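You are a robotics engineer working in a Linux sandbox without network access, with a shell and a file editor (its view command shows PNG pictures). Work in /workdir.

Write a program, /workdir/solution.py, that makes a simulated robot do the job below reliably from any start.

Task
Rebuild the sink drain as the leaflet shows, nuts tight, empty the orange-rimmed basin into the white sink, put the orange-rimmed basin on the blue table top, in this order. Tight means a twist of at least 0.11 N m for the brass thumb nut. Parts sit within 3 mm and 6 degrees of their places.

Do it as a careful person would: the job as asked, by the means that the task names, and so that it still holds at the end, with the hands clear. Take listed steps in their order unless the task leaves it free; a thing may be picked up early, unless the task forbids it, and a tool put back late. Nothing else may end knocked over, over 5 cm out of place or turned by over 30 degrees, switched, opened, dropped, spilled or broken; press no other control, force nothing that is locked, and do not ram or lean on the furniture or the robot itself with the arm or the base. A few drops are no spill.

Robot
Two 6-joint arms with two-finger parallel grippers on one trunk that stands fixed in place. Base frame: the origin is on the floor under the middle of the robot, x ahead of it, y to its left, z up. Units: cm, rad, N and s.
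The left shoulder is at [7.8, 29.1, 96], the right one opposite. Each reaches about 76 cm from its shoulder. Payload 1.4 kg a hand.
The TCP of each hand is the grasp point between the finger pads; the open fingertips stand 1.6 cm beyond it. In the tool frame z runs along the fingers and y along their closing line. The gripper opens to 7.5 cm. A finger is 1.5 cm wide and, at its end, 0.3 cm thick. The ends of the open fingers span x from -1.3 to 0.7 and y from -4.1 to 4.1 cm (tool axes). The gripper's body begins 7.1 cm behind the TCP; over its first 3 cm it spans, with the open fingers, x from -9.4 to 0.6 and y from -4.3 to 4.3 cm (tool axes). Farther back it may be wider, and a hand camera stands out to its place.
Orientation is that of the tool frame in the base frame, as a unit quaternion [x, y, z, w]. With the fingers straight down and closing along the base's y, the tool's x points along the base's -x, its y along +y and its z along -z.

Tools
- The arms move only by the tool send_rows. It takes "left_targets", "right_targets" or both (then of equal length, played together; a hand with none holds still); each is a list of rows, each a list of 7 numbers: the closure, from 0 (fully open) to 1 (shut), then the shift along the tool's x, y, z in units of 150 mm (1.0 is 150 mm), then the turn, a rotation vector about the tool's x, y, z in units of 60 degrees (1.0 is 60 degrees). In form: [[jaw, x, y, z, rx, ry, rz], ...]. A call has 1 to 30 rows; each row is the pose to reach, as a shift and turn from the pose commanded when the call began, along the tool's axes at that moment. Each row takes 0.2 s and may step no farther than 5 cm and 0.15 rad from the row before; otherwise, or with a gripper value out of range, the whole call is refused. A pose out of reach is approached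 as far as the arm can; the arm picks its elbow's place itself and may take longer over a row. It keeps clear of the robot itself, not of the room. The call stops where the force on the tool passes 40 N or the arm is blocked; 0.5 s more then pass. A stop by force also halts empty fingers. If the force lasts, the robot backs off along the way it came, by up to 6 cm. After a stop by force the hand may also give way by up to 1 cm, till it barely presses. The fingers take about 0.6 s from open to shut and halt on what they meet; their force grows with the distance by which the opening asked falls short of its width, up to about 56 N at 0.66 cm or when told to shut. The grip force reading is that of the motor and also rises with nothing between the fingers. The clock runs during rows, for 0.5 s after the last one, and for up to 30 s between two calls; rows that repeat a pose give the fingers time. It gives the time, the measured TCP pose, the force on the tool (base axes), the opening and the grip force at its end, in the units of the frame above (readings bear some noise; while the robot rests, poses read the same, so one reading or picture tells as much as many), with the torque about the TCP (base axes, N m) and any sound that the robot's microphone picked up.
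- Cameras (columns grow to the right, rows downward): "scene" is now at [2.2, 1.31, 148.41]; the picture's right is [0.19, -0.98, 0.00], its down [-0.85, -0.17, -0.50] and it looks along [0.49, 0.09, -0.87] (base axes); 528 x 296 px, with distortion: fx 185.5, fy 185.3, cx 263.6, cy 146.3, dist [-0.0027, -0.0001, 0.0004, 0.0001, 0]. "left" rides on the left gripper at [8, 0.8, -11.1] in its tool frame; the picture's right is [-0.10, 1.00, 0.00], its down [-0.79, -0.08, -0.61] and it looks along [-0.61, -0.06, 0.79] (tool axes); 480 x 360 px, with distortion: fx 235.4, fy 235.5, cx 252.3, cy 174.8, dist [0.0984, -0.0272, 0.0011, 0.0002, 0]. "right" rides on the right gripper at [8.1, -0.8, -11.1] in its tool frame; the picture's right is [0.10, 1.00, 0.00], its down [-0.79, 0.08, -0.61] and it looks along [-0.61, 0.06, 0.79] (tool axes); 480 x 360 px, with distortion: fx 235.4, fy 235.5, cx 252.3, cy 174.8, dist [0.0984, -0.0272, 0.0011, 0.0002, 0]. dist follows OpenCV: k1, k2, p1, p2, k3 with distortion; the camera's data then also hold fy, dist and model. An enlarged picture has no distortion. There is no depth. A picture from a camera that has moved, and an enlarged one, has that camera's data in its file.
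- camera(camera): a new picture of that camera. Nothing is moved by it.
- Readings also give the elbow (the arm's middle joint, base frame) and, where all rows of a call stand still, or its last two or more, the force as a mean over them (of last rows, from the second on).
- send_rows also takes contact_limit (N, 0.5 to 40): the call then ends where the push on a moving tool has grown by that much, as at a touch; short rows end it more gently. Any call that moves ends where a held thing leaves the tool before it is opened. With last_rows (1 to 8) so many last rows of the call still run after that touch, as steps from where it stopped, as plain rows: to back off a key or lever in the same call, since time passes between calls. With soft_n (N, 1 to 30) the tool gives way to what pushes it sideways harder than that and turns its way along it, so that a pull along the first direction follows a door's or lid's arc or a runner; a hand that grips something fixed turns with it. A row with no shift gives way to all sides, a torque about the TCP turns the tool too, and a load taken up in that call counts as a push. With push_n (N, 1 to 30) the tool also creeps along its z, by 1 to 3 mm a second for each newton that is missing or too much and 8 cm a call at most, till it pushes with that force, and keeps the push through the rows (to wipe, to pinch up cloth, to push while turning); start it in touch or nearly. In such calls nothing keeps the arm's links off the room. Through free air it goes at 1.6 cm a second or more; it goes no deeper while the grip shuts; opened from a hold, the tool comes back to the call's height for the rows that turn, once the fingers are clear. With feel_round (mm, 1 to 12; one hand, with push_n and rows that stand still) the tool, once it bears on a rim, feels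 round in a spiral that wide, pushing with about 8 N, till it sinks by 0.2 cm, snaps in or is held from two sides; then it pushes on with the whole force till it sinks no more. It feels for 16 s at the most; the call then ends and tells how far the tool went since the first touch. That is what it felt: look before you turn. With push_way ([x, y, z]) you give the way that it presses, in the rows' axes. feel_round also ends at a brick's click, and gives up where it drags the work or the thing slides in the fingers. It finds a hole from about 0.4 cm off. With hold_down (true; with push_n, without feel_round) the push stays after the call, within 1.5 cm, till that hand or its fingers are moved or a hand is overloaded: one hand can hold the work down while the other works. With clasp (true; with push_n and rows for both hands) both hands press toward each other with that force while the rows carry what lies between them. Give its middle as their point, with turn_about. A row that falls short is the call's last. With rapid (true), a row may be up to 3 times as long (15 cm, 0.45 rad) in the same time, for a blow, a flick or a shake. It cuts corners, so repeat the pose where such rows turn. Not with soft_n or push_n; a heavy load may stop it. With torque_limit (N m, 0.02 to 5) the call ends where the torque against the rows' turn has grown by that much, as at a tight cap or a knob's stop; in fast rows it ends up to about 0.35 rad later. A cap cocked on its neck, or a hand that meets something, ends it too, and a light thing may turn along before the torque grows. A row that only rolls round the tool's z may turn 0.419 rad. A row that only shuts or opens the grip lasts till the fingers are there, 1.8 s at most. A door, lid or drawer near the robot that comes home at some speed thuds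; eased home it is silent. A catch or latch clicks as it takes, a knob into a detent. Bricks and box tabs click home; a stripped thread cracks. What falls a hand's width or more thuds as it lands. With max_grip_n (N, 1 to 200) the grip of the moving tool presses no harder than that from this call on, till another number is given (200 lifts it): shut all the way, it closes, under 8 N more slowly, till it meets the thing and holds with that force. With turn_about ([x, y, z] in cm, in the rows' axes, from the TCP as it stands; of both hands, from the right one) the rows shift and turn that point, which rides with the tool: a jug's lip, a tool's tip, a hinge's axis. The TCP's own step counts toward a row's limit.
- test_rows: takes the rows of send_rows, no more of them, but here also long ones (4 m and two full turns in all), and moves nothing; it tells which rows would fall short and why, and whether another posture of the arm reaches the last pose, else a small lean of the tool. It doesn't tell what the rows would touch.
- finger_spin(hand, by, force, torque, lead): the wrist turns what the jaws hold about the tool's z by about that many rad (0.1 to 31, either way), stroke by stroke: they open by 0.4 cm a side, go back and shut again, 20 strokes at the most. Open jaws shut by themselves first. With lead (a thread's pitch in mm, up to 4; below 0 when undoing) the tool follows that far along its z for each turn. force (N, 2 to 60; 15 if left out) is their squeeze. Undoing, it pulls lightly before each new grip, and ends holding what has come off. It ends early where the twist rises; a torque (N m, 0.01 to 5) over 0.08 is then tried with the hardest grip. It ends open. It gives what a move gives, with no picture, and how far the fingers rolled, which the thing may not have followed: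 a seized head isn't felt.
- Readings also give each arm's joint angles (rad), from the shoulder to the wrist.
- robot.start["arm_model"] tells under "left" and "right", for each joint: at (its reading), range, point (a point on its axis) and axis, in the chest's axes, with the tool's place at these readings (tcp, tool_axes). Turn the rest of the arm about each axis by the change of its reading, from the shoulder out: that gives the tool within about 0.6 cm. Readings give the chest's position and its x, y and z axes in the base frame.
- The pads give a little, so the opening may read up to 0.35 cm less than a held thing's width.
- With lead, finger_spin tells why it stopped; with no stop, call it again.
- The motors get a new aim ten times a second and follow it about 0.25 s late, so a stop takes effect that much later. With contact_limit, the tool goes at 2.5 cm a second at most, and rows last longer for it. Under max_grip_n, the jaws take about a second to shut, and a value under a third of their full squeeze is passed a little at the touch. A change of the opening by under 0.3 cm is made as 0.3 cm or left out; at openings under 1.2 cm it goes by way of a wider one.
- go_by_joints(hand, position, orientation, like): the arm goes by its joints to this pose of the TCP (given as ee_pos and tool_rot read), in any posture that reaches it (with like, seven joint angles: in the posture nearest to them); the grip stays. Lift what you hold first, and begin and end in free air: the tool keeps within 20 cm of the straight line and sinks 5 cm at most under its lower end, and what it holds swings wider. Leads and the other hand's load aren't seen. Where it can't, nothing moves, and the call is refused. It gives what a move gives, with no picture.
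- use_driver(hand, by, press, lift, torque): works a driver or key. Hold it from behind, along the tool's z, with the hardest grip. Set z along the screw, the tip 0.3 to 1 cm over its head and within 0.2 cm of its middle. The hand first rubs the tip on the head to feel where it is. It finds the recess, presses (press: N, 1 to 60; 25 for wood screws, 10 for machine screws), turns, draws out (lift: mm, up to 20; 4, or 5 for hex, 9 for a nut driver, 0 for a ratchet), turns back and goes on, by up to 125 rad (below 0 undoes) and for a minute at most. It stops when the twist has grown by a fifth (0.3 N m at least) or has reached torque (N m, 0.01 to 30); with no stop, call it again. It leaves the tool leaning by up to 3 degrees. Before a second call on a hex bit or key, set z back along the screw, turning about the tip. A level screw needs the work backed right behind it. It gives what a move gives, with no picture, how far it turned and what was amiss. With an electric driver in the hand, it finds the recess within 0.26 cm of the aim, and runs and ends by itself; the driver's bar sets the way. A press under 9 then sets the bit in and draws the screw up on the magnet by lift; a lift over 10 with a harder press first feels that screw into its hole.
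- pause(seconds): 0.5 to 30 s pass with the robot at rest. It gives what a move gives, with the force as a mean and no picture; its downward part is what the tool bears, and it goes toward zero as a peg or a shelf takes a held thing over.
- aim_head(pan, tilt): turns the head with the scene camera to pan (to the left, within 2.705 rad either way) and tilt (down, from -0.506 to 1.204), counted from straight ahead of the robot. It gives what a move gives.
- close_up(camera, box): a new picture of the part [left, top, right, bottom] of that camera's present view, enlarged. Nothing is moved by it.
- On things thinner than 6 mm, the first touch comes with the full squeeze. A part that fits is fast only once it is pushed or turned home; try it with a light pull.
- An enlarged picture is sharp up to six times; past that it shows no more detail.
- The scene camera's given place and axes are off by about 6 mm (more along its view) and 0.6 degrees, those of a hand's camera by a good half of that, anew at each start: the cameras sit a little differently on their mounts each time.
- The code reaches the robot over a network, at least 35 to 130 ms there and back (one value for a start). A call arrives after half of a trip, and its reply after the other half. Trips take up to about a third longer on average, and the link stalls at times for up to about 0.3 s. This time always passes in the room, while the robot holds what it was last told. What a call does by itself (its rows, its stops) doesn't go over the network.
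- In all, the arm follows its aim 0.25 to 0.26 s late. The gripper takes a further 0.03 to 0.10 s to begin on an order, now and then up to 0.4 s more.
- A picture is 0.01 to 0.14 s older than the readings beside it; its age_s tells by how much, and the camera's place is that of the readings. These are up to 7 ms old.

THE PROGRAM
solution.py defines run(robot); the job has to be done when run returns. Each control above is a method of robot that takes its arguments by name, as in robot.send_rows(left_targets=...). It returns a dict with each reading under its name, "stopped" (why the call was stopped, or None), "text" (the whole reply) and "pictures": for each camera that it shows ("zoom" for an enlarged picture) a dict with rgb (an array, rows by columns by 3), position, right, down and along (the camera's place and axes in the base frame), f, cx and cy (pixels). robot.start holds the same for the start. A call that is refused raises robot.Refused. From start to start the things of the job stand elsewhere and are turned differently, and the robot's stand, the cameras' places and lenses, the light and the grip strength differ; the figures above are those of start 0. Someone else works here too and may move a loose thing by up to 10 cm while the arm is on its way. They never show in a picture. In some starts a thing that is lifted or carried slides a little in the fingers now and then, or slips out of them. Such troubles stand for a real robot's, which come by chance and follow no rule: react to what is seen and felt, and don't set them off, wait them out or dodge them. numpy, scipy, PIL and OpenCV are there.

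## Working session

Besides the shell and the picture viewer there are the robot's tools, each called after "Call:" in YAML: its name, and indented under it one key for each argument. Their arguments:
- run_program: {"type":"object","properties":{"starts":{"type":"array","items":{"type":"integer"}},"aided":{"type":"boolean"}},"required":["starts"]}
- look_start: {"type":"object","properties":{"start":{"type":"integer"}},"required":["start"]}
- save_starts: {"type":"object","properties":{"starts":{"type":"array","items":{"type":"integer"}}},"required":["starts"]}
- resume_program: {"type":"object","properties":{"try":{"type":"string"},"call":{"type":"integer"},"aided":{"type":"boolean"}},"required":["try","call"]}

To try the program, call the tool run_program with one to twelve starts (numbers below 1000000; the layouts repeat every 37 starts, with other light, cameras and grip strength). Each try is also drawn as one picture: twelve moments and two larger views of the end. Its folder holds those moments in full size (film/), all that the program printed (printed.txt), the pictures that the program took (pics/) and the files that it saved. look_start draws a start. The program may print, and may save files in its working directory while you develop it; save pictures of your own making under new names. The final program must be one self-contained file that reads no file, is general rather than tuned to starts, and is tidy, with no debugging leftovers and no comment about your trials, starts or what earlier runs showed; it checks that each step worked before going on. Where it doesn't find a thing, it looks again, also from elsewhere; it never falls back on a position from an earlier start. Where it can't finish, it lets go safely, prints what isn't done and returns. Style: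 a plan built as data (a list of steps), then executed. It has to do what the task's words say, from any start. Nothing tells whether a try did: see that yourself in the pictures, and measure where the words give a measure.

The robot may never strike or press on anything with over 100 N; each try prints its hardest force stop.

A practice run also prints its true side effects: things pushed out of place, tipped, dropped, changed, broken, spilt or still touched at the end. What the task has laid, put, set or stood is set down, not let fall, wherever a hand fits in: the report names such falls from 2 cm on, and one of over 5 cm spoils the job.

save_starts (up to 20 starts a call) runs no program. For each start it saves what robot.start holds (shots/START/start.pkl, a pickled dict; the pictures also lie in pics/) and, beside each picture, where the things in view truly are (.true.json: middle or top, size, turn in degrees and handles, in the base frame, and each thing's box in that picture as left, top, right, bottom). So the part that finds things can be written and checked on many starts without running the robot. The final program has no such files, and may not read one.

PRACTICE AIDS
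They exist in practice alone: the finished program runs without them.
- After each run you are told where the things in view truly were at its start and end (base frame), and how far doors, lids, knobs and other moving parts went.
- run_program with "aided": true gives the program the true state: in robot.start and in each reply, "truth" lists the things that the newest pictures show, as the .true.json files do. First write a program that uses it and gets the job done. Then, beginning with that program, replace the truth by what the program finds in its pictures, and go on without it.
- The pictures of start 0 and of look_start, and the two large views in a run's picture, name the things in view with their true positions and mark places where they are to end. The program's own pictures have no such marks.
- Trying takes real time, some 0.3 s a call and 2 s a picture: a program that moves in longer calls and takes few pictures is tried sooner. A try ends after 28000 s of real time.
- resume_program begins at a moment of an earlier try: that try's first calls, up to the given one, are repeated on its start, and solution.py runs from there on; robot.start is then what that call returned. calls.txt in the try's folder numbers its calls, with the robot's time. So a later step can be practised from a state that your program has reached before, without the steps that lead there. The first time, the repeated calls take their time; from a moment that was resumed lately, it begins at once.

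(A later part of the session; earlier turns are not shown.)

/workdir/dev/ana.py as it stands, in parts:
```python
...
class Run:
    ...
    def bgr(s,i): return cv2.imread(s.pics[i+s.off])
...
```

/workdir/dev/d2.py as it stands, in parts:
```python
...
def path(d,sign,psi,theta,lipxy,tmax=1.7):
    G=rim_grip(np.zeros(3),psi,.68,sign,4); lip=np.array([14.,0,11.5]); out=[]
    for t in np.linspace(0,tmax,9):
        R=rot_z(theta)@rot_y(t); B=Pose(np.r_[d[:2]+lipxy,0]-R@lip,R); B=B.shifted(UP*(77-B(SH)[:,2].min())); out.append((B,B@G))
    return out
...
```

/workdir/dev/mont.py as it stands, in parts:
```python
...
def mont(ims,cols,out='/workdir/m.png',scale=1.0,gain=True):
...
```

Call:
run_program:
  starts: [3,18,16,5,2,9,11,12]
  aided: true

```text
start 3: the program ran to its end; ended at 1018 s after 501 calls; force stops 0; side effects: spilled 58 ml or g; something was spilt; picture: runs/031_start3/film.png
truly, at the start (base frame, cm): teal trap cup middle [61.6, 38.9, 76.0], turned -179.0 degrees; orange float ball middle [43.9, 42.9, 75.1], turned -101.0 degrees; black seal ring middle [54.0, 30.4, 74.4], turned 64.0 degrees; blue dip funnel middle [24.5, 49.0, 75.7], turned 68.0 degrees; yellow hair sieve middle [41.6, 29.7, 74.7], turned -74.0 degrees; cream drain grate middle [59.8, 49.7, 75.1], turned -81.0 degrees; brass thumb nut middle [32.6, 47.4, 74.7], turned -66.0 degrees; brass thumb nut middle [49.5, 44.8, 74.7], turned 102.0 degrees; orange-rimmed basin middle [44.4, -35.7, 79.8], turned 111.0 degrees; blue table top top [57.9, 5.0, 74.0], turned -90.0 degrees; grey ball rest middle [30.9, 38.0, 74.2], turned -90.0 degrees
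truly, at the end (base frame, cm): teal trap cup middle [46.9, 4.9, 61.3], turned 152.0 degrees; orange float ball middle [47.0, 4.8, 60.8], turned -140.0 degrees; blue dip funnel middle [46.9, 4.8, 64.0], turned -33.0 degrees; yellow hair sieve middle [46.9, 4.8, 65.5], turned -105.0 degrees; cream drain grate middle [46.9, 4.9, 67.5], turned -90.0 degrees; brass thumb nut middle [46.9, 1.1, 67.5], turned -138.0 degrees; brass thumb nut middle [46.9, 8.9, 67.5], turned 46.0 degrees; orange-rimmed basin middle [44.1, -35.7, 79.8], turned 112.0 degrees; blue table top top [57.9, 5.0, 74.0], turned -90.0 degrees; grey ball rest middle [30.9, 38.0, 74.2], turned -90.0 degrees
[501 1018s p85] DONE

start 18: the program ran to its end; ended at 992 s after 469 calls; force stops 0; side effects: none; picture: runs/031_start18/film.png
truly, at the start (base frame, cm): teal trap cup middle [33.6, 33.3, 76.0], turned 158.0 degrees; orange float ball middle [25.0, 48.6, 75.1], turned 151.0 degrees; black seal ring middle [48.1, 29.6, 74.4], turned 41.0 degrees; blue dip funnel middle [37.4, 49.8, 75.7], turned 16.0 degrees; yellow hair sieve middle [33.8, 41.2, 74.7], turned 97.0 degrees; cream drain grate middle [52.4, 44.2, 75.1], turned 15.0 degrees; brass thumb nut middle [20.9, 37.7, 74.7], turned 103.0 degrees; brass thumb nut middle [40.7, 36.3, 74.7], turned -129.0 degrees; orange-rimmed basin middle [39.5, -34.0, 79.8], turned -17.0 degrees; blue table top top [52.9, 5.0, 74.0], turned -90.0 degrees; grey ball rest middle [25.9, 38.0, 74.2], turned -90.0 degrees
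truly, at the end (base frame, cm): teal trap cup middle [41.9, 4.9, 61.3], turned 148.0 degrees; black seal ring middle [41.9, 5.1, 64.5], turned -15.0 degrees; blue dip funnel middle [41.8, 5.0, 64.0], turned -62.0 degrees; yellow hair sieve middle [42.0, 4.9, 65.5], turned 40.0 degrees; cream drain grate middle [41.9, 4.9, 67.5], turned -88.0 degrees; brass thumb nut middle [41.9, 1.1, 67.5], turned 68.0 degrees; brass thumb nut middle [41.9, 8.9, 67.5], turned 177.0 degrees; orange-rimmed basin middle [44.1, -31.1, 79.8], turned -27.0 degrees; blue table top top [52.9, 5.0, 74.0], turned -90.0 degrees; grey ball rest middle [25.9, 38.0, 74.2], turned -90.0 degrees
[448 960s p83] FAILED empty the basin into the sink the arm was stopped with the basin

start 16: the program ran to its end; ended at 481 s after 231 calls; force stops 0; side effects: none; picture: runs/031_start16/film.png
truly, at the start (base frame, cm): teal trap cup middle [45.8, 27.8, 76.0], turned 49.0 degrees; black seal ring middle [43.2, 17.7, 74.4], turned -112.0 degrees; blue dip funnel middle [51.7, 12.4, 75.7], turned -91.0 degrees; yellow hair sieve middle [43.5, 38.7, 74.7], turned 4.0 degrees; cream drain grate middle [56.6, 23.1, 75.1], turned 5.0 degrees; brass thumb nut middle [31.8, 8.4, 74.7], turned 138.0 degrees; brass thumb nut middle [58.3, 32.9, 74.7], turned -6.0 degrees; orange-rimmed basin middle [52.6, -47.2, 79.8], turned -164.0 degrees; blue table top top [62.9, -10.0, 74.0], turned -90.0 degrees; grey ball rest middle [35.9, 23.0, 74.2], turned -90.0 degrees
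truly, at the end (base frame, cm): teal trap cup middle [51.9, -10.1, 61.3], turned 29.0 degrees; orange float ball middle [52.1, -9.6, 60.8], turned -168.0 degrees; black seal ring middle [43.2, 17.7, 74.4], turned -112.0 degrees; blue dip funnel middle [51.7, 12.4, 75.7], turned -91.0 degrees; yellow hair sieve middle [43.5, 38.7, 74.7], turned 4.0 degrees; cream drain grate middle [56.6, 23.1, 75.1], turned 5.0 degrees; brass thumb nut middle [31.8, 8.4, 74.7], turned 138.0 degrees; brass thumb nut middle [58.3, 32.9, 74.7], turned -6.0 degrees; orange-rimmed basin middle [52.6, -47.2, 79.8], turned -164.0 degrees; blue table top top [62.9, -10.0, 74.0], turned -90.0 degrees; grey ball rest middle [35.9, 23.0, 74.2], turned -90.0 degrees
[230 474s p71] FAILED put in the float ball the ball was not found

start 5: the program ran to its end; ended at 584 s after 295 calls; force stops 0; side effects: none; picture: runs/031_start5/film.png
truly, at the start (base frame, cm): teal trap cup middle [34.7, 16.7, 76.0], turned -156.0 degrees; orange float ball middle [27.0, 5.7, 75.5], turned 153.0 degrees; black seal ring middle [31.8, 34.3, 74.4], turned -16.0 degrees; blue dip funnel middle [60.0, 8.3, 75.7], turned 28.0 degrees; yellow hair sieve middle [43.3, 15.4, 74.7], turned 40.0 degrees; cream drain grate middle [53.9, 32.7, 75.1], turned 134.0 degrees; brass thumb nut middle [62.5, 19.3, 74.7], turned 69.0 degrees; brass thumb nut middle [44.9, 44.2, 74.7], turned -47.0 degrees; orange-rimmed basin middle [45.0, -53.5, 79.8], turned -60.0 degrees; blue table top top [57.9, -10.0, 74.0], turned -90.0 degrees; grey ball rest middle [30.9, 23.0, 74.2], turned -90.0 degrees
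truly, at the end (base frame, cm): blue dip funnel middle [46.8, -10.2, 64.0], turned 30.0 degrees; yellow hair sieve middle [46.8, -10.1, 65.5], turned 21.0 degrees; cream drain grate middle [53.9, 32.7, 75.1], turned 134.0 degrees; brass thumb nut middle [44.9, 44.2, 74.7], turned -47.0 degrees; orange-rimmed basin middle [45.0, -53.5, 79.8], turned -60.0 degrees; blue table top top [57.9, -10.0, 74.0], turned -90.0 degrees; grey ball rest middle [30.9, 23.0, 74.2], turned -90.0 degrees
truly, parts that move: long wall tap lever turns from 0 (shut) to 80 (open) degrees: 0 at the start, 0 to 0 on the way, 0 at the end
[294 577s p79] FAILED put in the hair sieve the sieve is not where it was seen

start 2: the program ran to its end; ended at 183 s after 119 calls; force stops 0; side effects: spilled 146 ml or g; something was spilt; picture: runs/031_start2/film.png
truly, at the start (base frame, cm): teal trap cup middle [28.4, 18.5, 76.0], turned 51.0 degrees; orange float ball middle [53.4, 11.5, 75.5], turned -47.0 degrees; black seal ring middle [36.3, 16.5, 74.4], turned 88.0 degrees; blue dip funnel middle [62.3, 20.3, 75.7], turned 109.0 degrees; yellow hair sieve middle [44.2, 22.7, 74.7], turned -106.0 degrees; cream drain grate middle [55.5, 43.1, 75.1], turned 123.0 degrees; brass thumb nut middle [33.5, 41.5, 74.7], turned 119.0 degrees; brass thumb nut middle [42.6, 39.2, 74.7], turned 68.0 degrees; orange-rimmed basin middle [50.1, -48.1, 79.8], turned -15.0 degrees; blue table top top [62.9, -5.0, 74.0], turned -90.0 degrees; grey ball rest middle [35.9, 28.0, 74.2], turned -90.0 degrees
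truly, at the end (base frame, cm): teal trap cup middle [28.4, 18.5, 76.0], turned 51.0 degrees; orange float ball middle [53.6, 36.1, 75.1], turned 60.0 degrees; black seal ring middle [36.3, 16.5, 74.4], turned 88.0 degrees; blue dip funnel middle [62.3, 20.3, 75.7], turned 109.0 degrees; yellow hair sieve middle [44.2, 22.7, 74.7], turned -106.0 degrees; cream drain grate middle [55.5, 43.1, 75.1], turned 123.0 degrees; brass thumb nut middle [33.5, 41.5, 74.7], turned 119.0 degrees; brass thumb nut middle [42.6, 39.2, 74.7], turned 68.0 degrees; orange-rimmed basin middle [51.0, -49.6, 79.8], turned -27.0 degrees; blue table top top [62.9, -5.0, 74.0], turned -90.0 degrees; grey ball rest middle [35.9, 28.0, 74.2], turned -90.0 degrees
[119 183s p20] DONE

start 9: the program ran to its end; ended at 150 s after 99 calls; force stops 0; side effects: spilled 97 ml or g; something was spilt; picture: runs/031_start9/film.png
truly, at the start (base frame, cm): teal trap cup middle [20.7, 32.9, 76.0], turned -152.0 degrees; orange float ball middle [20.3, 12.1, 75.1], turned 147.0 degrees; black seal ring middle [27.4, 11.5, 74.4], turned -89.0 degrees; blue dip funnel middle [45.1, 24.1, 75.7], turned 81.0 degrees; yellow hair sieve middle [40.5, 10.3, 74.7], turned 49.0 degrees; cream drain grate middle [36.8, 36.1, 75.1], turned -108.0 degrees; brass thumb nut middle [25.2, 19.5, 74.7], turned 179.0 degrees; brass thumb nut middle [27.7, 27.3, 74.7], turned 4.0 degrees; orange-rimmed basin middle [43.7, -50.5, 79.8], turned 29.0 degrees; blue table top top [47.9, -10.0, 74.0], turned -90.0 degrees; grey ball rest middle [20.9, 23.0, 74.2], turned -90.0 degrees
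truly, at the end (base frame, cm): teal trap cup middle [20.7, 32.9, 76.0], turned -152.0 degrees; orange float ball middle [20.3, 12.1, 75.1], turned 147.0 degrees; black seal ring middle [27.4, 11.5, 74.4], turned -89.0 degrees; blue dip funnel middle [45.1, 24.1, 75.7], turned 81.0 degrees; yellow hair sieve middle [40.5, 10.3, 74.7], turned 49.0 degrees; cream drain grate middle [36.8, 36.1, 75.1], turned -108.0 degrees; brass thumb nut middle [25.2, 19.5, 74.7], turned 179.0 degrees; brass thumb nut middle [27.7, 27.3, 74.7], turned 4.0 degrees; orange-rimmed basin middle [43.6, -50.5, 79.8], turned 30.0 degrees; blue table top top [47.9, -10.0, 74.0], turned -90.0 degrees; grey ball rest middle [20.9, 23.0, 74.2], turned -90.0 degrees
[99 150s p20] DONE

start 11: the program ran to its end; ended at 168 s after 113 calls; force stops 0; side effects: spilled 143 ml or g; something was spilt; picture: runs/031_start11/film.png
truly, at the start (base frame, cm): teal trap cup middle [32.4, 35.2, 76.0], turned -114.0 degrees; orange float ball middle [21.4, 16.0, 75.1], turned 162.0 degrees; black seal ring middle [50.1, 42.0, 74.4], turned -57.0 degrees; blue dip funnel middle [27.3, 15.7, 75.7], turned 178.0 degrees; yellow hair sieve middle [43.0, 12.0, 74.7], turned 175.0 degrees; cream drain grate middle [49.3, 21.6, 75.1], turned -87.0 degrees; brass thumb nut middle [23.1, 32.2, 74.7], turned 64.0 degrees; brass thumb nut middle [33.9, 19.5, 74.7], turned -109.0 degrees; orange-rimmed basin middle [52.9, -44.6, 79.8], turned 176.0 degrees; blue table top top [52.9, -10.0, 74.0], turned -90.0 degrees; grey ball rest middle [25.9, 23.0, 74.2], turned -90.0 degrees
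truly, at the end (base frame, cm): teal trap cup middle [32.4, 35.2, 76.0], turned -114.0 degrees; orange float ball middle [21.4, 16.0, 75.1], turned 162.0 degrees; black seal ring middle [50.1, 42.0, 74.4], turned -57.0 degrees; blue dip funnel middle [27.3, 15.7, 75.7], turned 178.0 degrees; yellow hair sieve middle [43.0, 12.0, 74.7], turned 175.0 degrees; cream drain grate middle [49.3, 21.6, 75.1], turned -87.0 degrees; brass thumb nut middle [23.1, 32.2, 74.7], turned 64.0 degrees; brass thumb nut middle [33.9, 19.5, 74.7], turned -109.0 degrees; orange-rimmed basin middle [53.2, -45.0, 79.8], turned 175.0 degrees; blue table top top [52.9, -10.0, 74.0], turned -90.0 degrees; grey ball rest middle [25.9, 23.0, 74.2], turned -90.0 degrees
[113 168s p20] DONE

start 12: the program ran to its end; ended at 200 s after 140 calls; force stops 0; side effects: spilled 151 ml or g; something was spilt; picture: runs/031_start12/film.png
truly, at the start (base frame, cm): teal trap cup middle [57.8, 35.9, 76.0], turned 39.0 degrees; orange float ball middle [28.5, 23.5, 75.1], turned -21.0 degrees; black seal ring middle [35.1, 31.4, 74.4], turned -156.0 degrees; blue dip funnel middle [46.5, 37.9, 75.7], turned -77.0 degrees; yellow hair sieve middle [45.9, 29.3, 74.7], turned 115.0 degrees; cream drain grate middle [52.1, 50.9, 75.1], turned 93.0 degrees; brass thumb nut middle [33.7, 52.6, 74.7], turned -61.0 degrees; brass thumb nut middle [34.3, 48.8, 74.7], turned -92.0 degrees; orange-rimmed basin middle [50.9, -34.2, 79.8], turned -34.0 degrees; blue table top top [62.9, 5.0, 74.0], turned -90.0 degrees; grey ball rest middle [35.9, 38.0, 74.2], turned -90.0 degrees
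truly, at the end (base frame, cm): teal trap cup middle [57.8, 35.9, 76.0], turned 39.0 degrees; orange float ball middle [28.5, 23.5, 75.1], turned -21.0 degrees; black seal ring middle [35.1, 31.4, 74.4], turned -156.0 degrees; blue dip funnel middle [46.5, 37.9, 75.7], turned -77.0 degrees; yellow hair sieve middle [45.9, 29.3, 74.7], turned 115.0 degrees; cream drain grate middle [52.1, 50.9, 75.1], turned 93.0 degrees; brass thumb nut middle [33.7, 52.6, 74.7], turned -61.0 degrees; brass thumb nut middle [34.3, 48.8, 74.7], turned -92.0 degrees; orange-rimmed basin middle [50.8, -34.5, 79.8], turned -35.0 degrees; blue table top top [62.9, 5.0, 74.0], turned -90.0 degrees; grey ball rest middle [35.9, 38.0, 74.2], turned -90.0 degrees
[140 200s p20] DONE
```

```bash
cd /workdir && ls runs/031_start3 && cat runs/031_start3/printed.txt | head -20 && grep -v "fit#" runs/031_start3/lines.txt | sed -n '/===== empty/,$p' | cut -c1-230
```

```text
calls.txt
film
film.png
lines.txt
log.pkl
pics
printed.txt
solution.py
[501 1018s p85] DONE
[410 891s p76] ===== empty the basin into the sink
[410 891s p76] > grip_basin 
[412 898s p77] < basin_in  p77 = [ 44.72 -34.59  74.14]  basin[ 44.4 -35.7  79.8] y111.0 t0
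[412 898s p77] < find_basin  = [ 44.72 -34.59  74.  ]  basin[ 44.4 -35.7  79.8] y111.0 t0
[415 903s p78] < basin_in  p78 = [ 44.54 -35.3   74.13]  basin[ 44.4 -35.7  79.8] y111.0 t0
[415 903s p78] < plan_pour  R [ 44.54 -35.3   74.13] -1.18 = (-2.09 (-1 -90 -30 -30) (0 5))  basin[ 44.4 -35.7  79.8] y111.0 t0
[417 908s p78] creep r tip [ 36.61 -49.54  88.02] miss [-0.18  0.09 -0.25] F [-0. -1.  0.] gap 4.98  basin[ 44.4 -35.7  79.8] y111.0 t0
[418 908s p79] < sight_rim R P[ 44.54 -35.3   74.13] t0.00 0.50 0.01 = P[ 44.39 -35.32  74.14] t0.01  basin[ 44.4 -35.7  79.8] y111.0 t0
[419 910s p79] creep r tip [ 36.84 -48.61  86.52] miss [-0.11 -0.07  0.06] F [ 0. -1.  0.] gap 4.98  basin[ 44.4 -35.7  79.8] y111.0 t0
[420 911s p79] creep r tip [ 37.46 -47.58  85.23] miss [-0.13 -0.06 -0.24] F [ 0. -1.  1.] gap 4.98  basin[ 44.4 -35.7  79.8] y111.0 t0
[421 912s p79] creep r tip [ 37.95 -46.58  83.5 ] miss [-0.02 -0.01 -0.11] F [ 0. -0. -0.] gap 4.98  basin[ 44.4 -35.7  79.8] y111.0 t0
[422 914s p79] creep r tip [ 38.63 -45.54  81.87] miss [-0.1   0.01 -0.07] F [ 0. -2.  0.] gap 4.98  basin[ 44.4 -35.7  79.8] y111.0 t0
[423 915s p79] set_gap r 0.00 -> 1.85 60N basin[ 44.3 -35.6  79.9] y112.0 t1
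[423 915s p79] < grip_basin = ((-1 -90 -30 -30) (0 5)) (1.1s) basin[ 44.3 -35.6  79.9] y112.0 t1
[424 916s p79] bear True miss [-0.01 -0.17  0.47] 0.019 sag [-0.   -0.01 -0.01  0.01 -0.01 -0.02] F [ 2.  0. -0.] gap 1.85 held [ 44.43 -35.16  74.38] ax[ 0.7 -0.5] basin[ 44.1 -35.6  79.8] y112.0 t0
[425 918s p79] bear True miss [ 0.44 -0.08  0.83] 0.019 sag [-0.   -0.02 -0.01  0.02 -0.02 -0.01] F [-1.  1. -3.] gap 1.85 held [ 43.74 -35.24  74.54] ax[1.  0.3] basin[ 43.5 -35.5  79.9] y113.0 t1
[426 919s p79] bear True miss [0.6  0.25 0.94] 0.040 sag [-0.   -0.03 -0.02  0.02 -0.04  0.01] F [ 1.  1. -5.] gap 1.85 held [ 43.46 -35.77  74.83] ax[1.6 1.5] basin[ 43.2 -35.9  80.2] y113.0 t2
[427 920s p79] bear True miss [0.5  0.83 0.89] 0.064 sag [-0.   -0.03 -0.02  0.02 -0.09  0.03] F [ 0. -0. -6.] gap 1.85 held [ 43.58 -36.65  75.25] ax[2.  3.1] basin[ 43.2 -36.7  80.5] y113.0 t4
[428 921s p79] bear True miss [0.4  0.5  0.45] 0.050 sag [-0.   -0.03 -0.03  0.02 -0.13  0.04] F [ 0.  0. -7.] gap 1.85 held [ 43.75 -36.22  76.66] ax[1.5 2.4] basin[ 43.3 -36.4  81.9] y113.0 t3
[429 922s p79] bear True miss [0.08 0.09 0.19] 0.017 sag [-0.   -0.03 -0.03  0.03 -0.14  0.04] F [-2.  2. -7.] gap 1.85 held [ 44.31 -35.57  78.35] ax[0.3 0.8] basin[ 43.7 -36.   83.5] y113.0 t2
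[430 924s p79] bear True miss [0.13 0.07 0.11] 0.008 sag [-0.   -0.03 -0.03  0.03 -0.15  0.04] F [-0. -0. -8.] gap 1.85 held [ 44.21 -35.37  80.01] ax[ 0.4 -0.2] basin[ 43.7 -35.8  85.2] y113.0 t1
[431 924s p80] sight_basin_held sup 0.81 seen 1.00 at [ 43.98 -34.77  79.44] ax[0.2 0.5]  held [ 44.21 -35.37  80.01] ax[ 0.4 -0.2] basin[ 43.7 -35.8  85.2] y113.0 t1
[432 926s p80] bear True miss [ 0.2  -0.18 -0.17] 0.018 sag [ 0.   -0.03 -0.03  0.01 -0.13  0.05] F [-0. -1. -8.] gap 1.85 held [ 43.3  -30.14  80.5 ] ax[-0.1 -1. ] basin[ 42.7 -30.8  85.7] y113.0 t1
[433 927s p80] bear True miss [ 0.32 -0.24 -0.16] 0.019 sag [ 0.01 -0.03 -0.03 -0.01 -0.13  0.05] F [ 2. -1. -7.] gap 1.85 held [ 42.17 -25.29  80.34] ax[ 0.7 -0.8] basin[ 41.8 -25.9  85.5] y113.0 t0
[434 929s p80] bear True miss [ 0.63 -0.36  0.33] 0.035 sag [ 0.01 -0.03 -0.03 -0.03 -0.12  0.05] F [ 0.  0. -7.] gap 1.85 held [ 40.9  -20.34  79.79] ax[ 1.7 -1.1] basin[ 40.6 -21.   84.9] y113.0 t1
[435 931s p80] bear True miss [ 1.07 -0.56  0.31] 0.048 sag [ 0.   -0.02 -0.04 -0.06 -0.11  0.05] F [-1. -0. -8.] gap 1.85 held [ 39.31 -15.19  79.76] ax[ 2.3 -1.3] basin[ 39.2 -15.9  84.8] y113.0 t2
[436 932s p80] bear True miss [ 0.79 -0.35  0.31] 0.038 sag [ 0.   -0.02 -0.04 -0.08 -0.09  0.05] F [ 0. -1. -6.] gap 1.85 held [ 38.83 -10.68  79.7 ] ax[ 1.9 -0.8] basin[ 38.7 -11.4  84.8] y113.0 t2
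[437 934s p80] bear True miss [ 1.05 -0.05  0.57] 0.051 sag [ 0.   -0.02 -0.04 -0.12 -0.08  0.05] F [ 0.  0. -6.] gap 1.85 held [37.56 -6.25 79.23] ax[ 2.9 -0.3] basin[37.6 -7.  84.2] y113.0 t3
[438 935s p80] bear True miss [ 0.99 -0.06  0.67] 0.047 sag [ 0.   -0.03 -0.05 -0.14 -0.05  0.05] F [-0. -0. -6.] gap 1.85 held [36.71 -1.39 79.13] ax[ 2.4 -0.1] basin[36.7 -2.3 83.9] y114.0 t3
[439 937s p80] bear True miss [ 0.79 -0.11  0.38] 0.037 sag [-0.   -0.03 -0.05 -0.15 -0.03  0.05] F [-1. -0. -6.] gap 1.85 held [36.13  3.47 79.47] ax[1.7 0. ] basin[36.2  2.5 84.3] y114.0 t2
[440 939s p80] bear True miss [ 0.38 -0.12  0.41] 0.022 sag [-0.   -0.04 -0.05 -0.15 -0.02  0.05] F [-0.  0. -6.] gap 1.85 held [35.88  8.24 79.49] ax[ 1.1 -0. ] basin[36.   7.2 84.2] y113.0 t2
[441 940s p80] bear True miss [ 0.31 -0.19  0.1 ] 0.022 sag [-0.   -0.04 -0.05 -0.15 -0.    0.05] F [-1. -0. -6.] gap 1.85 held [35.1  13.22 79.93] ax[ 0.8 -0.6] basin[35.2 12.2 84.7] y114.0 t1
[442 942s p80] bear True miss [ 0.33 -0.1   0.12] 0.017 sag [-0.01 -0.04 -0.05 -0.16  0.01  0.05] F [ 0. -1. -6.] gap 1.85 held [34.26 17.81 79.77] ax[0.8 0.2] basin[34.5 16.9 84.5] y113.0 t2
[443 942s p81] sight_basin_held sup 0.90 seen 1.00 at [34.26 16.96 78.8 ] ax[-0.   2.1]  held [34.26 17.81 79.77] ax[0.8 0.2] basin[34.5 16.9 84.5] y113.0 t2
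[444 944s p81] bear True miss [-0.07  0.02  0.11] 0.020 sag [-0.01 -0.04 -0.05 -0.16  0.    0.03] F [-1. -2. -8.] gap 1.85 held [33.33 18.58 80.03] ax[10.  -6.1] basin[34.3 17.1 84.5] y111.0 t10
[445 946s p81] bear True miss [-0.38  0.11 -0.05] 0.028 sag [-0.01 -0.04 -0.05 -0.16 -0.02  0.02] F [-1. -0. -6.] gap 1.85 held [32.67 19.09 81.02] ax[ 18.4 -11.3] basin[34.5 17.1 85.3] y110.0 t20
[446 947s p81] bear True miss [-0.53  0.05 -0.1 ] 0.033 sag [-0.01 -0.04 -0.05 -0.15 -0.04  0.01] F [ 0. -0. -6.] gap 1.85 held [32.41 19.46 82.3 ] ax[ 24.6 -15.3] basin[34.9 17.1 86.2] y107.0 t29
[447 949s p81] bear True miss [-0.5   0.1   0.03] 0.033 sag [-0.01 -0.03 -0.06 -0.14 -0.07 -0.  ] F [-1. -1. -6.] gap 1.85 held [32.24 19.54 83.6 ] ax[ 30.6 -19. ] basin[35.3 16.9 87. ] y104.0 t38
[448 950s p81] bear True miss [-0.49 -0.01  0.05] 0.021 sag [-0.01 -0.03 -0.06 -0.13 -0.08 -0.01] F [-3. -2. -6.] gap 1.85 held [32.16 19.64 84.75] ax[ 34.8 -21.1] basin[35.7 16.7 87.7] y102.0 t44
[449 951s p81] bear True miss [-0.37 -0.01 -0.02] 0.013 sag [-0.01 -0.04 -0.05 -0.13 -0.09 -0.01] F [-1. -1. -7.] gap 1.85 held [31.96 19.58 85.  ] ax[ 36.3 -21.3] basin[35.6 16.7 87.8] y101.0 t46
[450 952s p81] bear True miss [-0.23  0.04 -0.08] 0.013 sag [-0.   -0.03 -0.05 -0.12 -0.09 -0.01] F [-0. -1. -6.] gap 1.85 held [31.9  19.54 85.4 ] ax[ 37.4 -22.2] basin[35.6 16.6 88.1] y100.0 t48
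[451 953s p81] bear True miss [-0.14  0.01  0.15] 0.008 sag [-0.   -0.03 -0.05 -0.12 -0.1  -0.02] F [-3. -1. -6.] gap 1.85 held [31.87 19.49 85.35] ax[ 38.8 -22.7] basin[35.7 16.5 87.8] y99.0 t50
[452 954s p81] bear True miss [-0.11 -0.01 -0.04] 0.006 sag [-0.   -0.03 -0.06 -0.11 -0.1  -0.02] F [-1. -0. -6.] gap 1.85 held [31.95 19.44 85.79] ax[ 39.8 -23.3] basin[35.9 16.4 88.2] y98.0 t52
[453 955s p81] bear True miss [-0.28 -0.12 -0.08] 0.010 sag [-0.   -0.03 -0.05 -0.11 -0.11 -0.02] F [ 0.  0. -5.] gap 1.85 held [32.29 19.46 86.  ] ax[ 40.7 -23.8] basin[36.4 16.4 88.2] y97.0 t54
[454 956s p81] bear True miss [-0.2  -0.04 -0.07] 0.009 sag [-0.   -0.03 -0.05 -0.11 -0.11 -0.02] F [-2.  0. -6.] gap 1.85 held [32.34 19.31 86.26] ax[ 41.7 -24.5] basin[36.5 16.2 88.3] y96.0 t56
[455 957s p81] bear True miss [-0.14 -0.23 -0.28] 0.018 sag [-0.01 -0.03 -0.04 -0.1  -0.11 -0.02] F [ 3.  1. -7.] gap 1.85 held [32.37 19.43 86.76] ax[ 42.6 -24.8] basin[36.7 16.3 88.7] y95.0 t58
[456 958s p81] bear True miss [-0.33 -0.2  -0.45] 0.027 sag [-0.01 -0.03 -0.04 -0.08 -0.11 -0.03] F [ 1. -0. -4.] gap 1.85 held [32.9  19.31 87.21] ax[ 43.1 -25.8] basin[37.3 16.1 89. ] y93.0 t60
[457 959s p81] bear True miss [-0.15 -0.2  -0.3 ] 0.017 sag [-0.01 -0.03 -0.04 -0.08 -0.11 -0.02] F [-1.  0. -4.] gap 1.85 held [32.79 19.15 87.13] ax[ 44.3 -25.8] basin[37.2 16.  88.7] y92.0 t62
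[458 960s p81] bear True miss [-0.23 -0.08 -0.33] 0.020 sag [-0.01 -0.02 -0.04 -0.06 -0.1  -0.03] F [-1. -0. -4.] gap 1.85 held [33.25 18.9  87.34] ax[ 44.8 -26.6] basin[37.7 15.6 88.8] y90.0 t64
[459 961s p81] bear True miss [-0.23 -0.2  -0.42] 0.022 sag [-0.01 -0.02 -0.03 -0.05 -0.1  -0.03] F [-1. -0. -3.] gap 1.85 held [33.38 18.88 87.6 ] ax[ 45.7 -26.7] basin[37.9 15.6 88.9] y88.0 t66
[460 962s p81] bear True miss [-0.24 -0.11 -0.38] 0.025 sag [-0.   -0.02 -0.03 -0.04 -0.09 -0.02] F [-0.  0. -3.] gap 1.85 held [33.66 18.65 87.78] ax[ 46.4 -27.2] basin[38.3 15.4 88.9] y86.0 t68
[461 963s p81] bear True miss [-0.08 -0.04 -0.28] 0.018 sag [-0.   -0.02 -0.03 -0.03 -0.08 -0.02] F [-1. -1. -3.] gap 1.85 held [33.74 18.39 87.72] ax[ 47.1 -27.3] basin[38.4 15.1 88.7] y84.0 t70
[462 964s p81] bear True miss [-0.18 -0.11 -0.25] 0.016 sag [-0.   -0.01 -0.03 -0.03 -0.08 -0.02] F [-1.  0. -2.] gap 1.85 held [34.22 18.26 87.99] ax[ 47.5 -27.6] basin[38.9 15.  88.8] y82.0 t72
[463 965s p81] bear True miss [-0.13 -0.17 -0.2 ] 0.014 sag [-0.   -0.01 -0.03 -0.02 -0.08 -0.02] F [-1.  0. -3.] gap 1.85 held [34.46 18.15 88.49] ax[ 48.  -27.9] basin[39.2 14.8 89.1] y79.0 t74
[464 966s p81] bear True miss [-0.04 -0.09 -0.26] 0.012 sag [-0.01 -0.01 -0.03 -0.01 -0.07 -0.02] F [-2.  1. -2.] gap 1.82 held [34.68 17.86 88.97] ax[ 48.5 -28. ] basin[39.5 14.6 89.4] y77.0 t76
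[465 967s p81] bear True miss [-0.09 -0.05 -0.04] 0.005 sag [-0.01 -0.01 -0.02 -0.02 -0.07 -0.02] F [-4. -0. -3.] gap 1.82 held [35.09 17.6  89.03] ax[ 48.9 -28.1] basin[39.8 14.3 89.3] y75.0 t78
[466 968s p81] bear True miss [-0.05 -0.03 -0.22] 0.008 sag [-0.01 -0.01 -0.02 -0.01 -0.07 -0.02] F [-1.  1. -2.] gap 1.82 held [35.48 17.39 89.77] ax[ 49.  -28.6] basin[40.3 14.  89.8] y72.0 t80
[467 969s p81] bear True miss [-0.1   0.05 -0.16] 0.006 sag [-0.   -0.01 -0.02 -0.01 -0.07 -0.02] F [-1. -0. -2.] gap 1.82 held [36.27 16.85 90.47] ax[ 49.5 -28.6] basin[41.1 13.5 90.1] y67.0 t84
[468 971s p81] bear True miss [-0.08  0.06 -0.03] 0.010 sag [-0.   -0.   -0.03  0.   -0.07 -0.02] F [-1.  1. -1.] gap 1.82 held [38.1  15.79 91.85] ax[ 49.4 -28.7] basin[42.8 12.5 90.7] y56.0 t93
[470 974s p82] sight_basin_held sup 0.07 seen 1.00 at [37.57 17.24 91.79] ax[ 50.5 -27.1]  held [38.11 15.8  91.85] ax[ 49.4 -28.7] basin[42.9 12.5 90.7] y56.0 t93
[471 976s p82] bear True miss [-0.07  0.04  0.4 ] 0.019 sag [-0.   -0.02 -0.01 -0.02 -0.06 -0.01] F [ 4.  0. -3.] gap 1.82 held [35.14 17.4  88.97] ax[ 49.4 -28. ] basin[40.2 13.9 89. ] y72.0 t81
[472 977s p82] bear True miss [ 0.34  0.08 -0.09] 0.014 sag [-0.   -0.02 -0.01 -0.03 -0.05 -0.01] F [ 3.  1. -3.] gap 1.82 held [32.65 18.57 87.03] ax[ 46.3 -26.3] basin[37.5 15.2 88.3] y87.0 t67
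[473 979s p82] bear True miss [0.34 0.14 0.04] 0.017 sag [ 0.   -0.02 -0.02 -0.03 -0.04 -0.  ] F [ 1.  0. -2.] gap 1.82 held [31.19 19.34 85.82] ax[ 40.8 -23. ] basin[35.5 16.4 88.3] y98.0 t53
[474 980s p82] bear True miss [0.49 0.15 0.2 ] 0.019 sag [ 0.   -0.02 -0.03 -0.03 -0.03 -0.  ] F [ 1.  0. -3.] gap 1.82 held [30.52 19.57 83.51] ax[ 33.1 -18.2] basin[34.1 17.  86.9] y105.0 t40
[475 982s p82] bear True miss [0.29 0.04 0.03] 0.022 sag [ 0.   -0.02 -0.02 -0.05 -0.02  0.01] F [-0.  1. -2.] gap 1.82 held [30.99 19.5  81.49] ax[ 23.5 -12.5] basin[33.6 17.4 85.7] y110.0 t26
[476 983s p82] bear True miss [ 0.37 -0.04  0.01] 0.015 sag [-0.   -0.02 -0.02 -0.05 -0.01  0.01] F [ 0.  1. -2.] gap 1.82 held [32.23 18.92 80.1 ] ax[12.2 -6.6] basin[33.7 17.4 84.8] y112.0 t13
[477 984s p82] bear True miss [ 0.3  -0.14 -0.06] 0.017 sag [-0.   -0.02 -0.02 -0.06  0.01  0.01] F [-0.  0. -3.] gap 1.82 held [34.28 17.91 80.02] ax[ 0.6 -0.1] basin[34.6 17.  84.9] y113.0 t1
[477 984s p82] CHECK 14 call 477
[477 984s p82] ===== put the basin on the table top
[478 984s p83] sight_basin_held sup 0.89 seen 1.00 at [34.41 17.18 79.27] ax[-0.3  1.4]  held [34.28 17.91 80.02] ax[ 0.6 -0.1] basin[34.6 17.  84.9] y113.0 t1
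[479 986s p83] bear True miss [ 0.08 -0.    0.15] 0.008 sag [-0.01 -0.02 -0.02 -0.06 -0.    0.01] F [ 0.  1. -3.] gap 1.82 held [35.63 12.78 79.81] ax[-0.2  0.4] basin[35.6 12.1 84.8] y113.0 t2
[480 988s p83] bear True miss [-0.1   0.09  0.07] 0.007 sag [-0.01 -0.02 -0.02 -0.05 -0.    0.01] F [-0.  1. -3.] gap 1.82 held [36.74  7.9  79.98] ax[-0.3  0.1] basin[36.6  7.2 85. ] y112.0 t2
[481 990s p83] bear True miss [-0.27  0.03 -0.11] 0.011 sag [-0.   -0.02 -0.02 -0.05 -0.01  0.01] F [ 0.  0. -2.] gap 1.82 held [37.81  3.16 80.2 ] ax[-0.6  0.1] basin[37.6  2.4 85.2] y112.0 t2
[482 992s p83] bear True miss [-0.24  0.13 -0.22] 0.014 sag [ 0.   -0.02 -0.02 -0.04 -0.01  0.02] F [ 0.  0. -4.] gap 1.82 held [38.71 -1.75 80.37] ax[-0.8 -0.1] basin[38.4 -2.4 85.4] y112.0 t2
[483 993s p83] bear True miss [-0.13  0.06 -0.15] 0.018 sag [-0.   -0.01 -0.03 -0.04 -0.03  0.01] F [ 0.  0. -4.] gap 1.82 held [39.53 -6.6  80.23] ax[-0.8  0.4] basin[39.3 -7.3 85.3] y112.0 t2
[484 995s p83] bear True miss [-0.18  0.21  0.1 ] 0.017 sag [-0.   -0.01 -0.03 -0.02 -0.04  0.01] F [-1.  1. -2.] gap 1.82 held [ 40.4  -11.59  79.94] ax[-0.7  0.6] basin[ 40.1 -12.   85.1] y112.0 t2
[485 996s p83] bear True miss [-0.27  0.15 -0.24] 0.023 sag [-0.01 -0.   -0.03 -0.01 -0.05  0.01] F [-1.  0. -3.] gap 1.82 held [ 41.41 -16.36  80.32] ax[-1.   0.7] basin[ 41.  -16.8  85.5] y112.0 t2
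[486 998s p83] bear True miss [-0.39  0.4  -0.13] 0.015 sag [-0.   -0.01 -0.02 -0.01 -0.05  0.02] F [-1.  1. -1.] gap 1.82 held [ 42.25 -21.41  80.13] ax[-0.4  0.8] basin[ 41.9 -21.7  85.4] y112.0 t2
[487 1000s p83] bear True miss [-0.16  0.07 -0.09] 0.015 sag [-0.   -0.   -0.03  0.   -0.06  0.01] F [-0.  1. -2.] gap 1.82 held [ 42.94 -25.86  80.17] ax[-0.7  0.6] basin[ 42.5 -26.2  85.4] y112.0 t2
[488 1001s p83] bear True miss [-0.26  0.27 -0.14] 0.014 sag [-0.   -0.   -0.02  0.01 -0.05  0.01] F [ 0.  0. -2.] gap 1.82 held [ 43.9  -30.85  80.27] ax[-0.7  0.4] basin[ 43.4 -31.2  85.6] y113.0 t2
[489 1003s p83] bear True miss [-0.11  0.24  0.05] 0.008 sag [-0.   -0.01 -0.02  0.02 -0.05  0.02] F [-1.  1. -2.] gap 1.82 held [ 44.55 -35.62  80.05] ax[-0.3  0.4] basin[ 44.1 -36.   85.3] y113.0 t2
[490 1003s p84] sight_basin_held sup 0.82 seen 1.00 at [ 44.54 -35.03  79.56] ax[-0.9  1. ]  held [ 44.55 -35.62  80.05] ax[-0.3  0.4] basin[ 44.1 -36.   85.3] y113.0 t2
[491 1005s p84] bear True miss [-0.18  0.19 -0.2 ] 0.003 sag [ 0.   -0.01 -0.01  0.01 -0.05  0.02] F [-1.  0. -2.] gap 1.82 held [ 44.58 -35.51  78.34] ax[-0.1  0.1] basin[ 44.1 -36.   83.6] y113.0 t1
[492 1006s p84] bear True miss [-0.01  0.11 -0.03] 0.005 sag [ 0.   -0.01 -0.01  0.01 -0.05  0.02] F [ 1. -2. -3.] gap 1.82 held [ 44.43 -35.44  76.57] ax[-0.2  0.1] basin[ 44.  -35.8  81.9] y113.0 t2
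[493 1007s p84] bear True miss [ 0.02 -0.11 -0.01] 0.006 sag [ 0.   -0.01 -0.01  0.01 -0.05  0.02] F [-1.  1. -2.] gap 1.82 held [ 44.33 -35.15  75.38] ax[ 0.1 -0.3] basin[ 43.9 -35.7  80.7] y113.0 t1
[494 1008s p84] bear True miss [-0.06 -0.05  0.08] 0.004 sag [ 0.   -0.01 -0.01  0.01 -0.05  0.02] F [-0. -1. -2.] gap 1.82 held [ 44.5  -35.27  74.7 ] ax[-0.1 -0.1] basin[ 44.  -35.8  80. ] y112.0 t1
[497 1012s p84] > release_basin 
[498 1013s p84] set_gap r 5.00 -> 5.04 0N basin[ 44.1 -35.7  79.8] y112.0 t0
[499 1015s p84] < release_basin = None  basin[ 44.1 -35.7  79.8] y112.0 t0
[501 1018s p85] < basin_in  p85 = [ 44.44 -34.54  74.13]  basin[ 44.1 -35.7  79.8] y112.0 t0
[501 1018s p85] < find_basin  = [ 44.44 -34.54  74.  ]  basin[ 44.1 -35.7  79.8] y112.0 t0
[501 1018s p85] CHECK 15 call 501
[501 1018s p85] ===== take the hands away
[501 1018s p85] DONE
```

View /workdir/runs/031_start3/film.png

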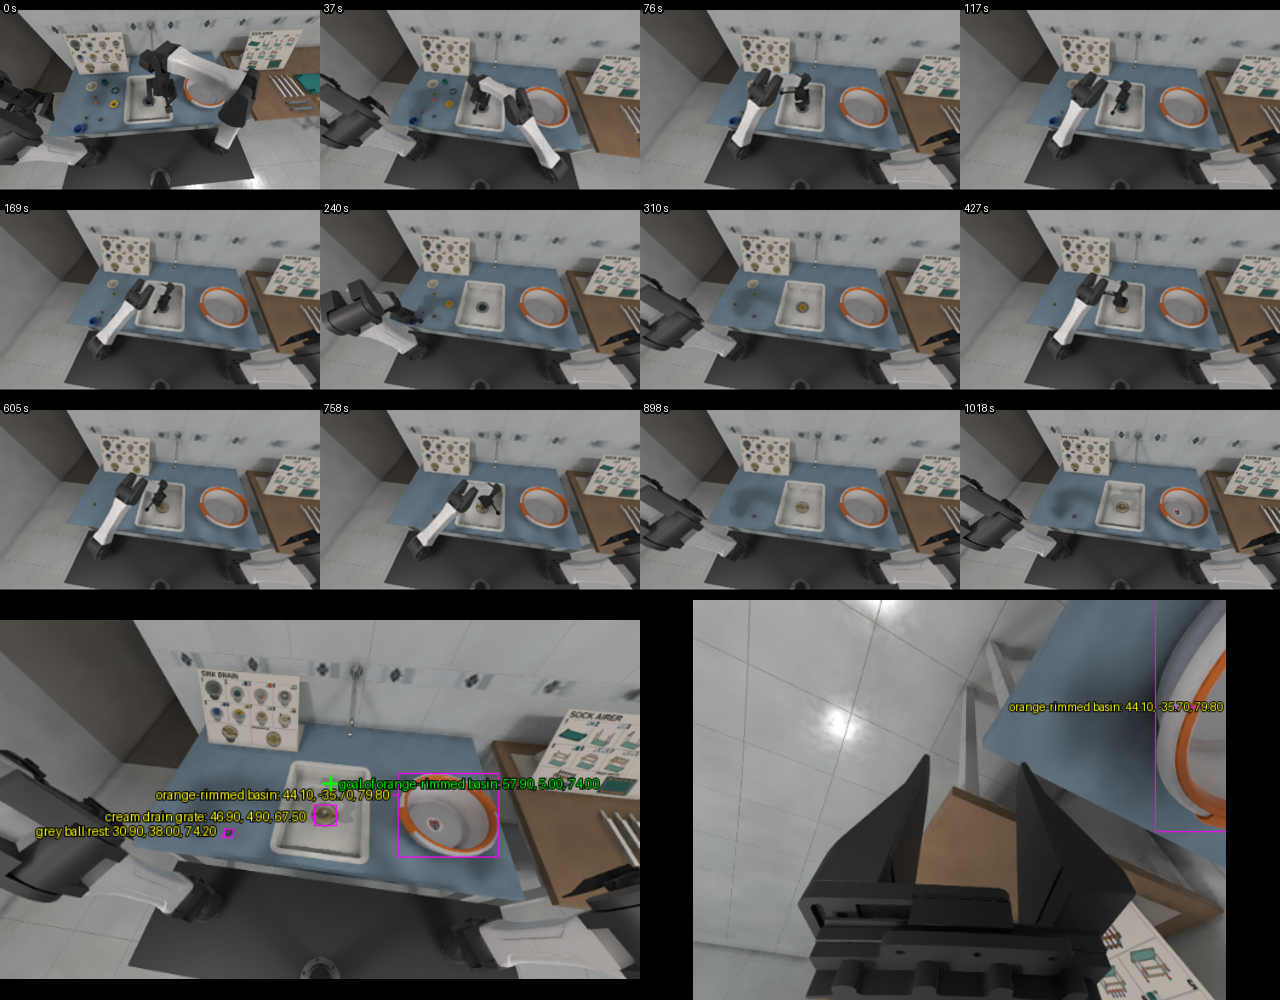

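```bash
cd /workdir && ls runs/031_start3/pics | tail -8; ls runs/031_start3/film; for s in 3 2 9 11 12; do grep -h "plan_pour" runs/031_start$s/lines.txt | cut -c1-200; done; cat dev/mont.py; cat dev/ana.py | head -40
```

```text
523_zoom.json
523_zoom.png
531_zoom.json
531_zoom.png
544_zoom.json
544_zoom.png
555_zoom.json
555_zoom.png
00_0s.png
01_37s.png
02_76s.png
03_117s.png
04_169s.png
05_240s.png
06_310s.png
07_427s.png
08_605s.png
09_758s.png
10_898s.png
11_1018s.png
[415 903s p78] < plan_pour  R [ 44.54 -35.3   74.13] -1.18 = (-2.09 (-1 -90 -30 -30) (0 5))  basin[ 44.4 -35.7  79.8] y111.0 t0
[29 55s p13] < plan_pour  R [ 48.66 -50.25  74.09] -0.27 = (-2.24 (-1 -90 -45 -45) (5 5))  basin[ 50.1 -48.1  79.8] y-15.0 t0
[27 51s p13] < plan_pour  R [ 43.32 -50.96  74.03] 0.50 = (3.01 (-1 -90 -45 -45) (5 -5))  basin[ 43.7 -50.5  79.8] y29.0 t0
[27 52s p13] < plan_pour  R [ 53.1  -43.21  74.1 ] -0.09 = (-2.39 (-1 -90 -45 -45) (5 5))  basin[ 52.9 -44.6  79.8] y176.0 t0
[29 58s p13] < plan_pour  R [ 50.86 -36.4   74.05] -0.57 = (-2.09 (-1 -90 -30 -30) (-4 5))  basin[ 50.9 -34.2  79.8] y-34.0 t0
import sys,cv2,numpy as np
def mont(ims,cols,out='/workdir/m.png',scale=1.0,gain=True):
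    ims=[cv2.imread(i) if isinstance(i,str) else i for i in ims]
    h=max(i.shape[0] for i in ims); w=max(i.shape[1] for i in ims)
    rows=(len(ims)+cols-1)//cols
    M=np.zeros((rows*h,cols*w,3),np.uint8)
    for k,i in enumerate(ims):
        if i.ndim==2: i=cv2.cvtColor(i,cv2.COLOR_GRAY2BGR)
        if gain:
            g=min(2.5,230/max(1,np.percentile(i,99.5))); i=np.clip(i*g,0,255).astype(np.uint8) if g>1 else i
        M[(k//cols)*h:(k//cols)*h+i.shape[0],(k%cols)*w:(k%cols)*w+i.shape[1]]=i
    if scale!=1: M=cv2.resize(M,None,fx=scale,fy=scale,interpolation=cv2.INTER_AREA if scale<1 else cv2.INTER_CUBIC)
    cv2.imwrite(out,M)
if __name__=='__main__':
    mont(sys.argv[3:],int(sys.argv[1]),scale=float(sys.argv[2]))
from prog import *
import pickle,glob,json,sys,os
from mont import mont
np.set_printoptions(precision=2,suppress=True,linewidth=200)
def unpack(x): return Pose(x[1],x[2]) if isinstance(x,tuple) and len(x)==3 and isinstance(x[0],str) else x
def rundir(d):
    a=str(d).split('.'); return glob.glob('/workdir/runs/%03d_start%s'%(int(a[0]),a[1] if len(a)>1 else '*'))[0]
class Run:
    def __init__(s,d=-1):
        s.dir=rundir(d)
        s.__dict__.update(pickle.load(open(s.dir+'/log.pkl','rb'))); s.pics=sorted(glob.glob(s.dir+'/pics/*.png'),key=lambda f:int(os.path.basename(f).split('_')[0]))
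        s.off=len(s.pics)-getattr(s,'npic',len(s.pics))
    def bgr(s,i): return cv2.imread(s.pics[i+s.off])
    def pic(s,i):
        p=json.load(open(s.pics[i+s.off][:-4]+'.json')); p['rgb']=s.bgr(i)[:,:,::-1]; return p
    def view(s,m):
        v=View(s.pic(m['index']),m['white']); v.__dict__.update({k:unpack(x) for k,x in m.items()}); return v
def show(v): return (255*(v.image[:,:,::-1]/max(.6,np.percentile(v.image,99))).clip(0,1)**.8).astype(np.uint8)
def draw(v,kind,pose,im=None,rims=None,col=(0,0,255)):
    im=show(v) if im is None else im
    P=pose(outline(kind,pose,v.camera.p)[0])
    for u in v.pixels(P[v.sees(P)]): cv2.circle(im,tuple(np.int32(u*16).tolist()),10,col,-1,cv2.LINE_AA,4)
    return im
def pics(R,idx,cols=4,scale=0.7):
    ims=[]
    for i in idx:
        F=[f for f in R.fits if f['view']['index']==i]
        if F:
            v=R.view(F[-1]['view']); im=show(v); last={f['kind']:f for f in F}
            for f in last.values(): draw(R.view(f['view']),f['kind'],unpack(f['pose']),im,f['rims'] and [Rim(*r) for r in f['rims']],(0,0,255) if f['support']>.6 else (255,0,255))
        else: im=show(View(R.pic(i)))
        cv2.putText(im,str(i),(3,22),0,0.8,(0,255,0),2); ims.append(im)
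    mont(ims,cols,scale=scale,gain=False)
if __name__=='__main__':
    pics(Run(sys.argv[1]),eval('np.r_[%s]'%sys.argv[2]),int(sys.argv[3]) if len(sys.argv)>3 else 4,float(sys.argv[4]) if len(sys.argv)>4 else 0.7)
```

```bash
cd /workdir/dev && cat > /tmp/a.py <<'E'
import sys; sys.path.insert(0,'/workdir/dev')
from ana import *
ims=[]
for r,idx in (('31.3',(82,83,85)),('31.2',(17,18,20)),('31.12',(17,18,20))):
    R=Run(r)
    for i in idx: ims.append(R.bgr(i))
mont(ims,3,scale=1.0)
E
python3 /tmp/a.py
```

```text
(no output)
```

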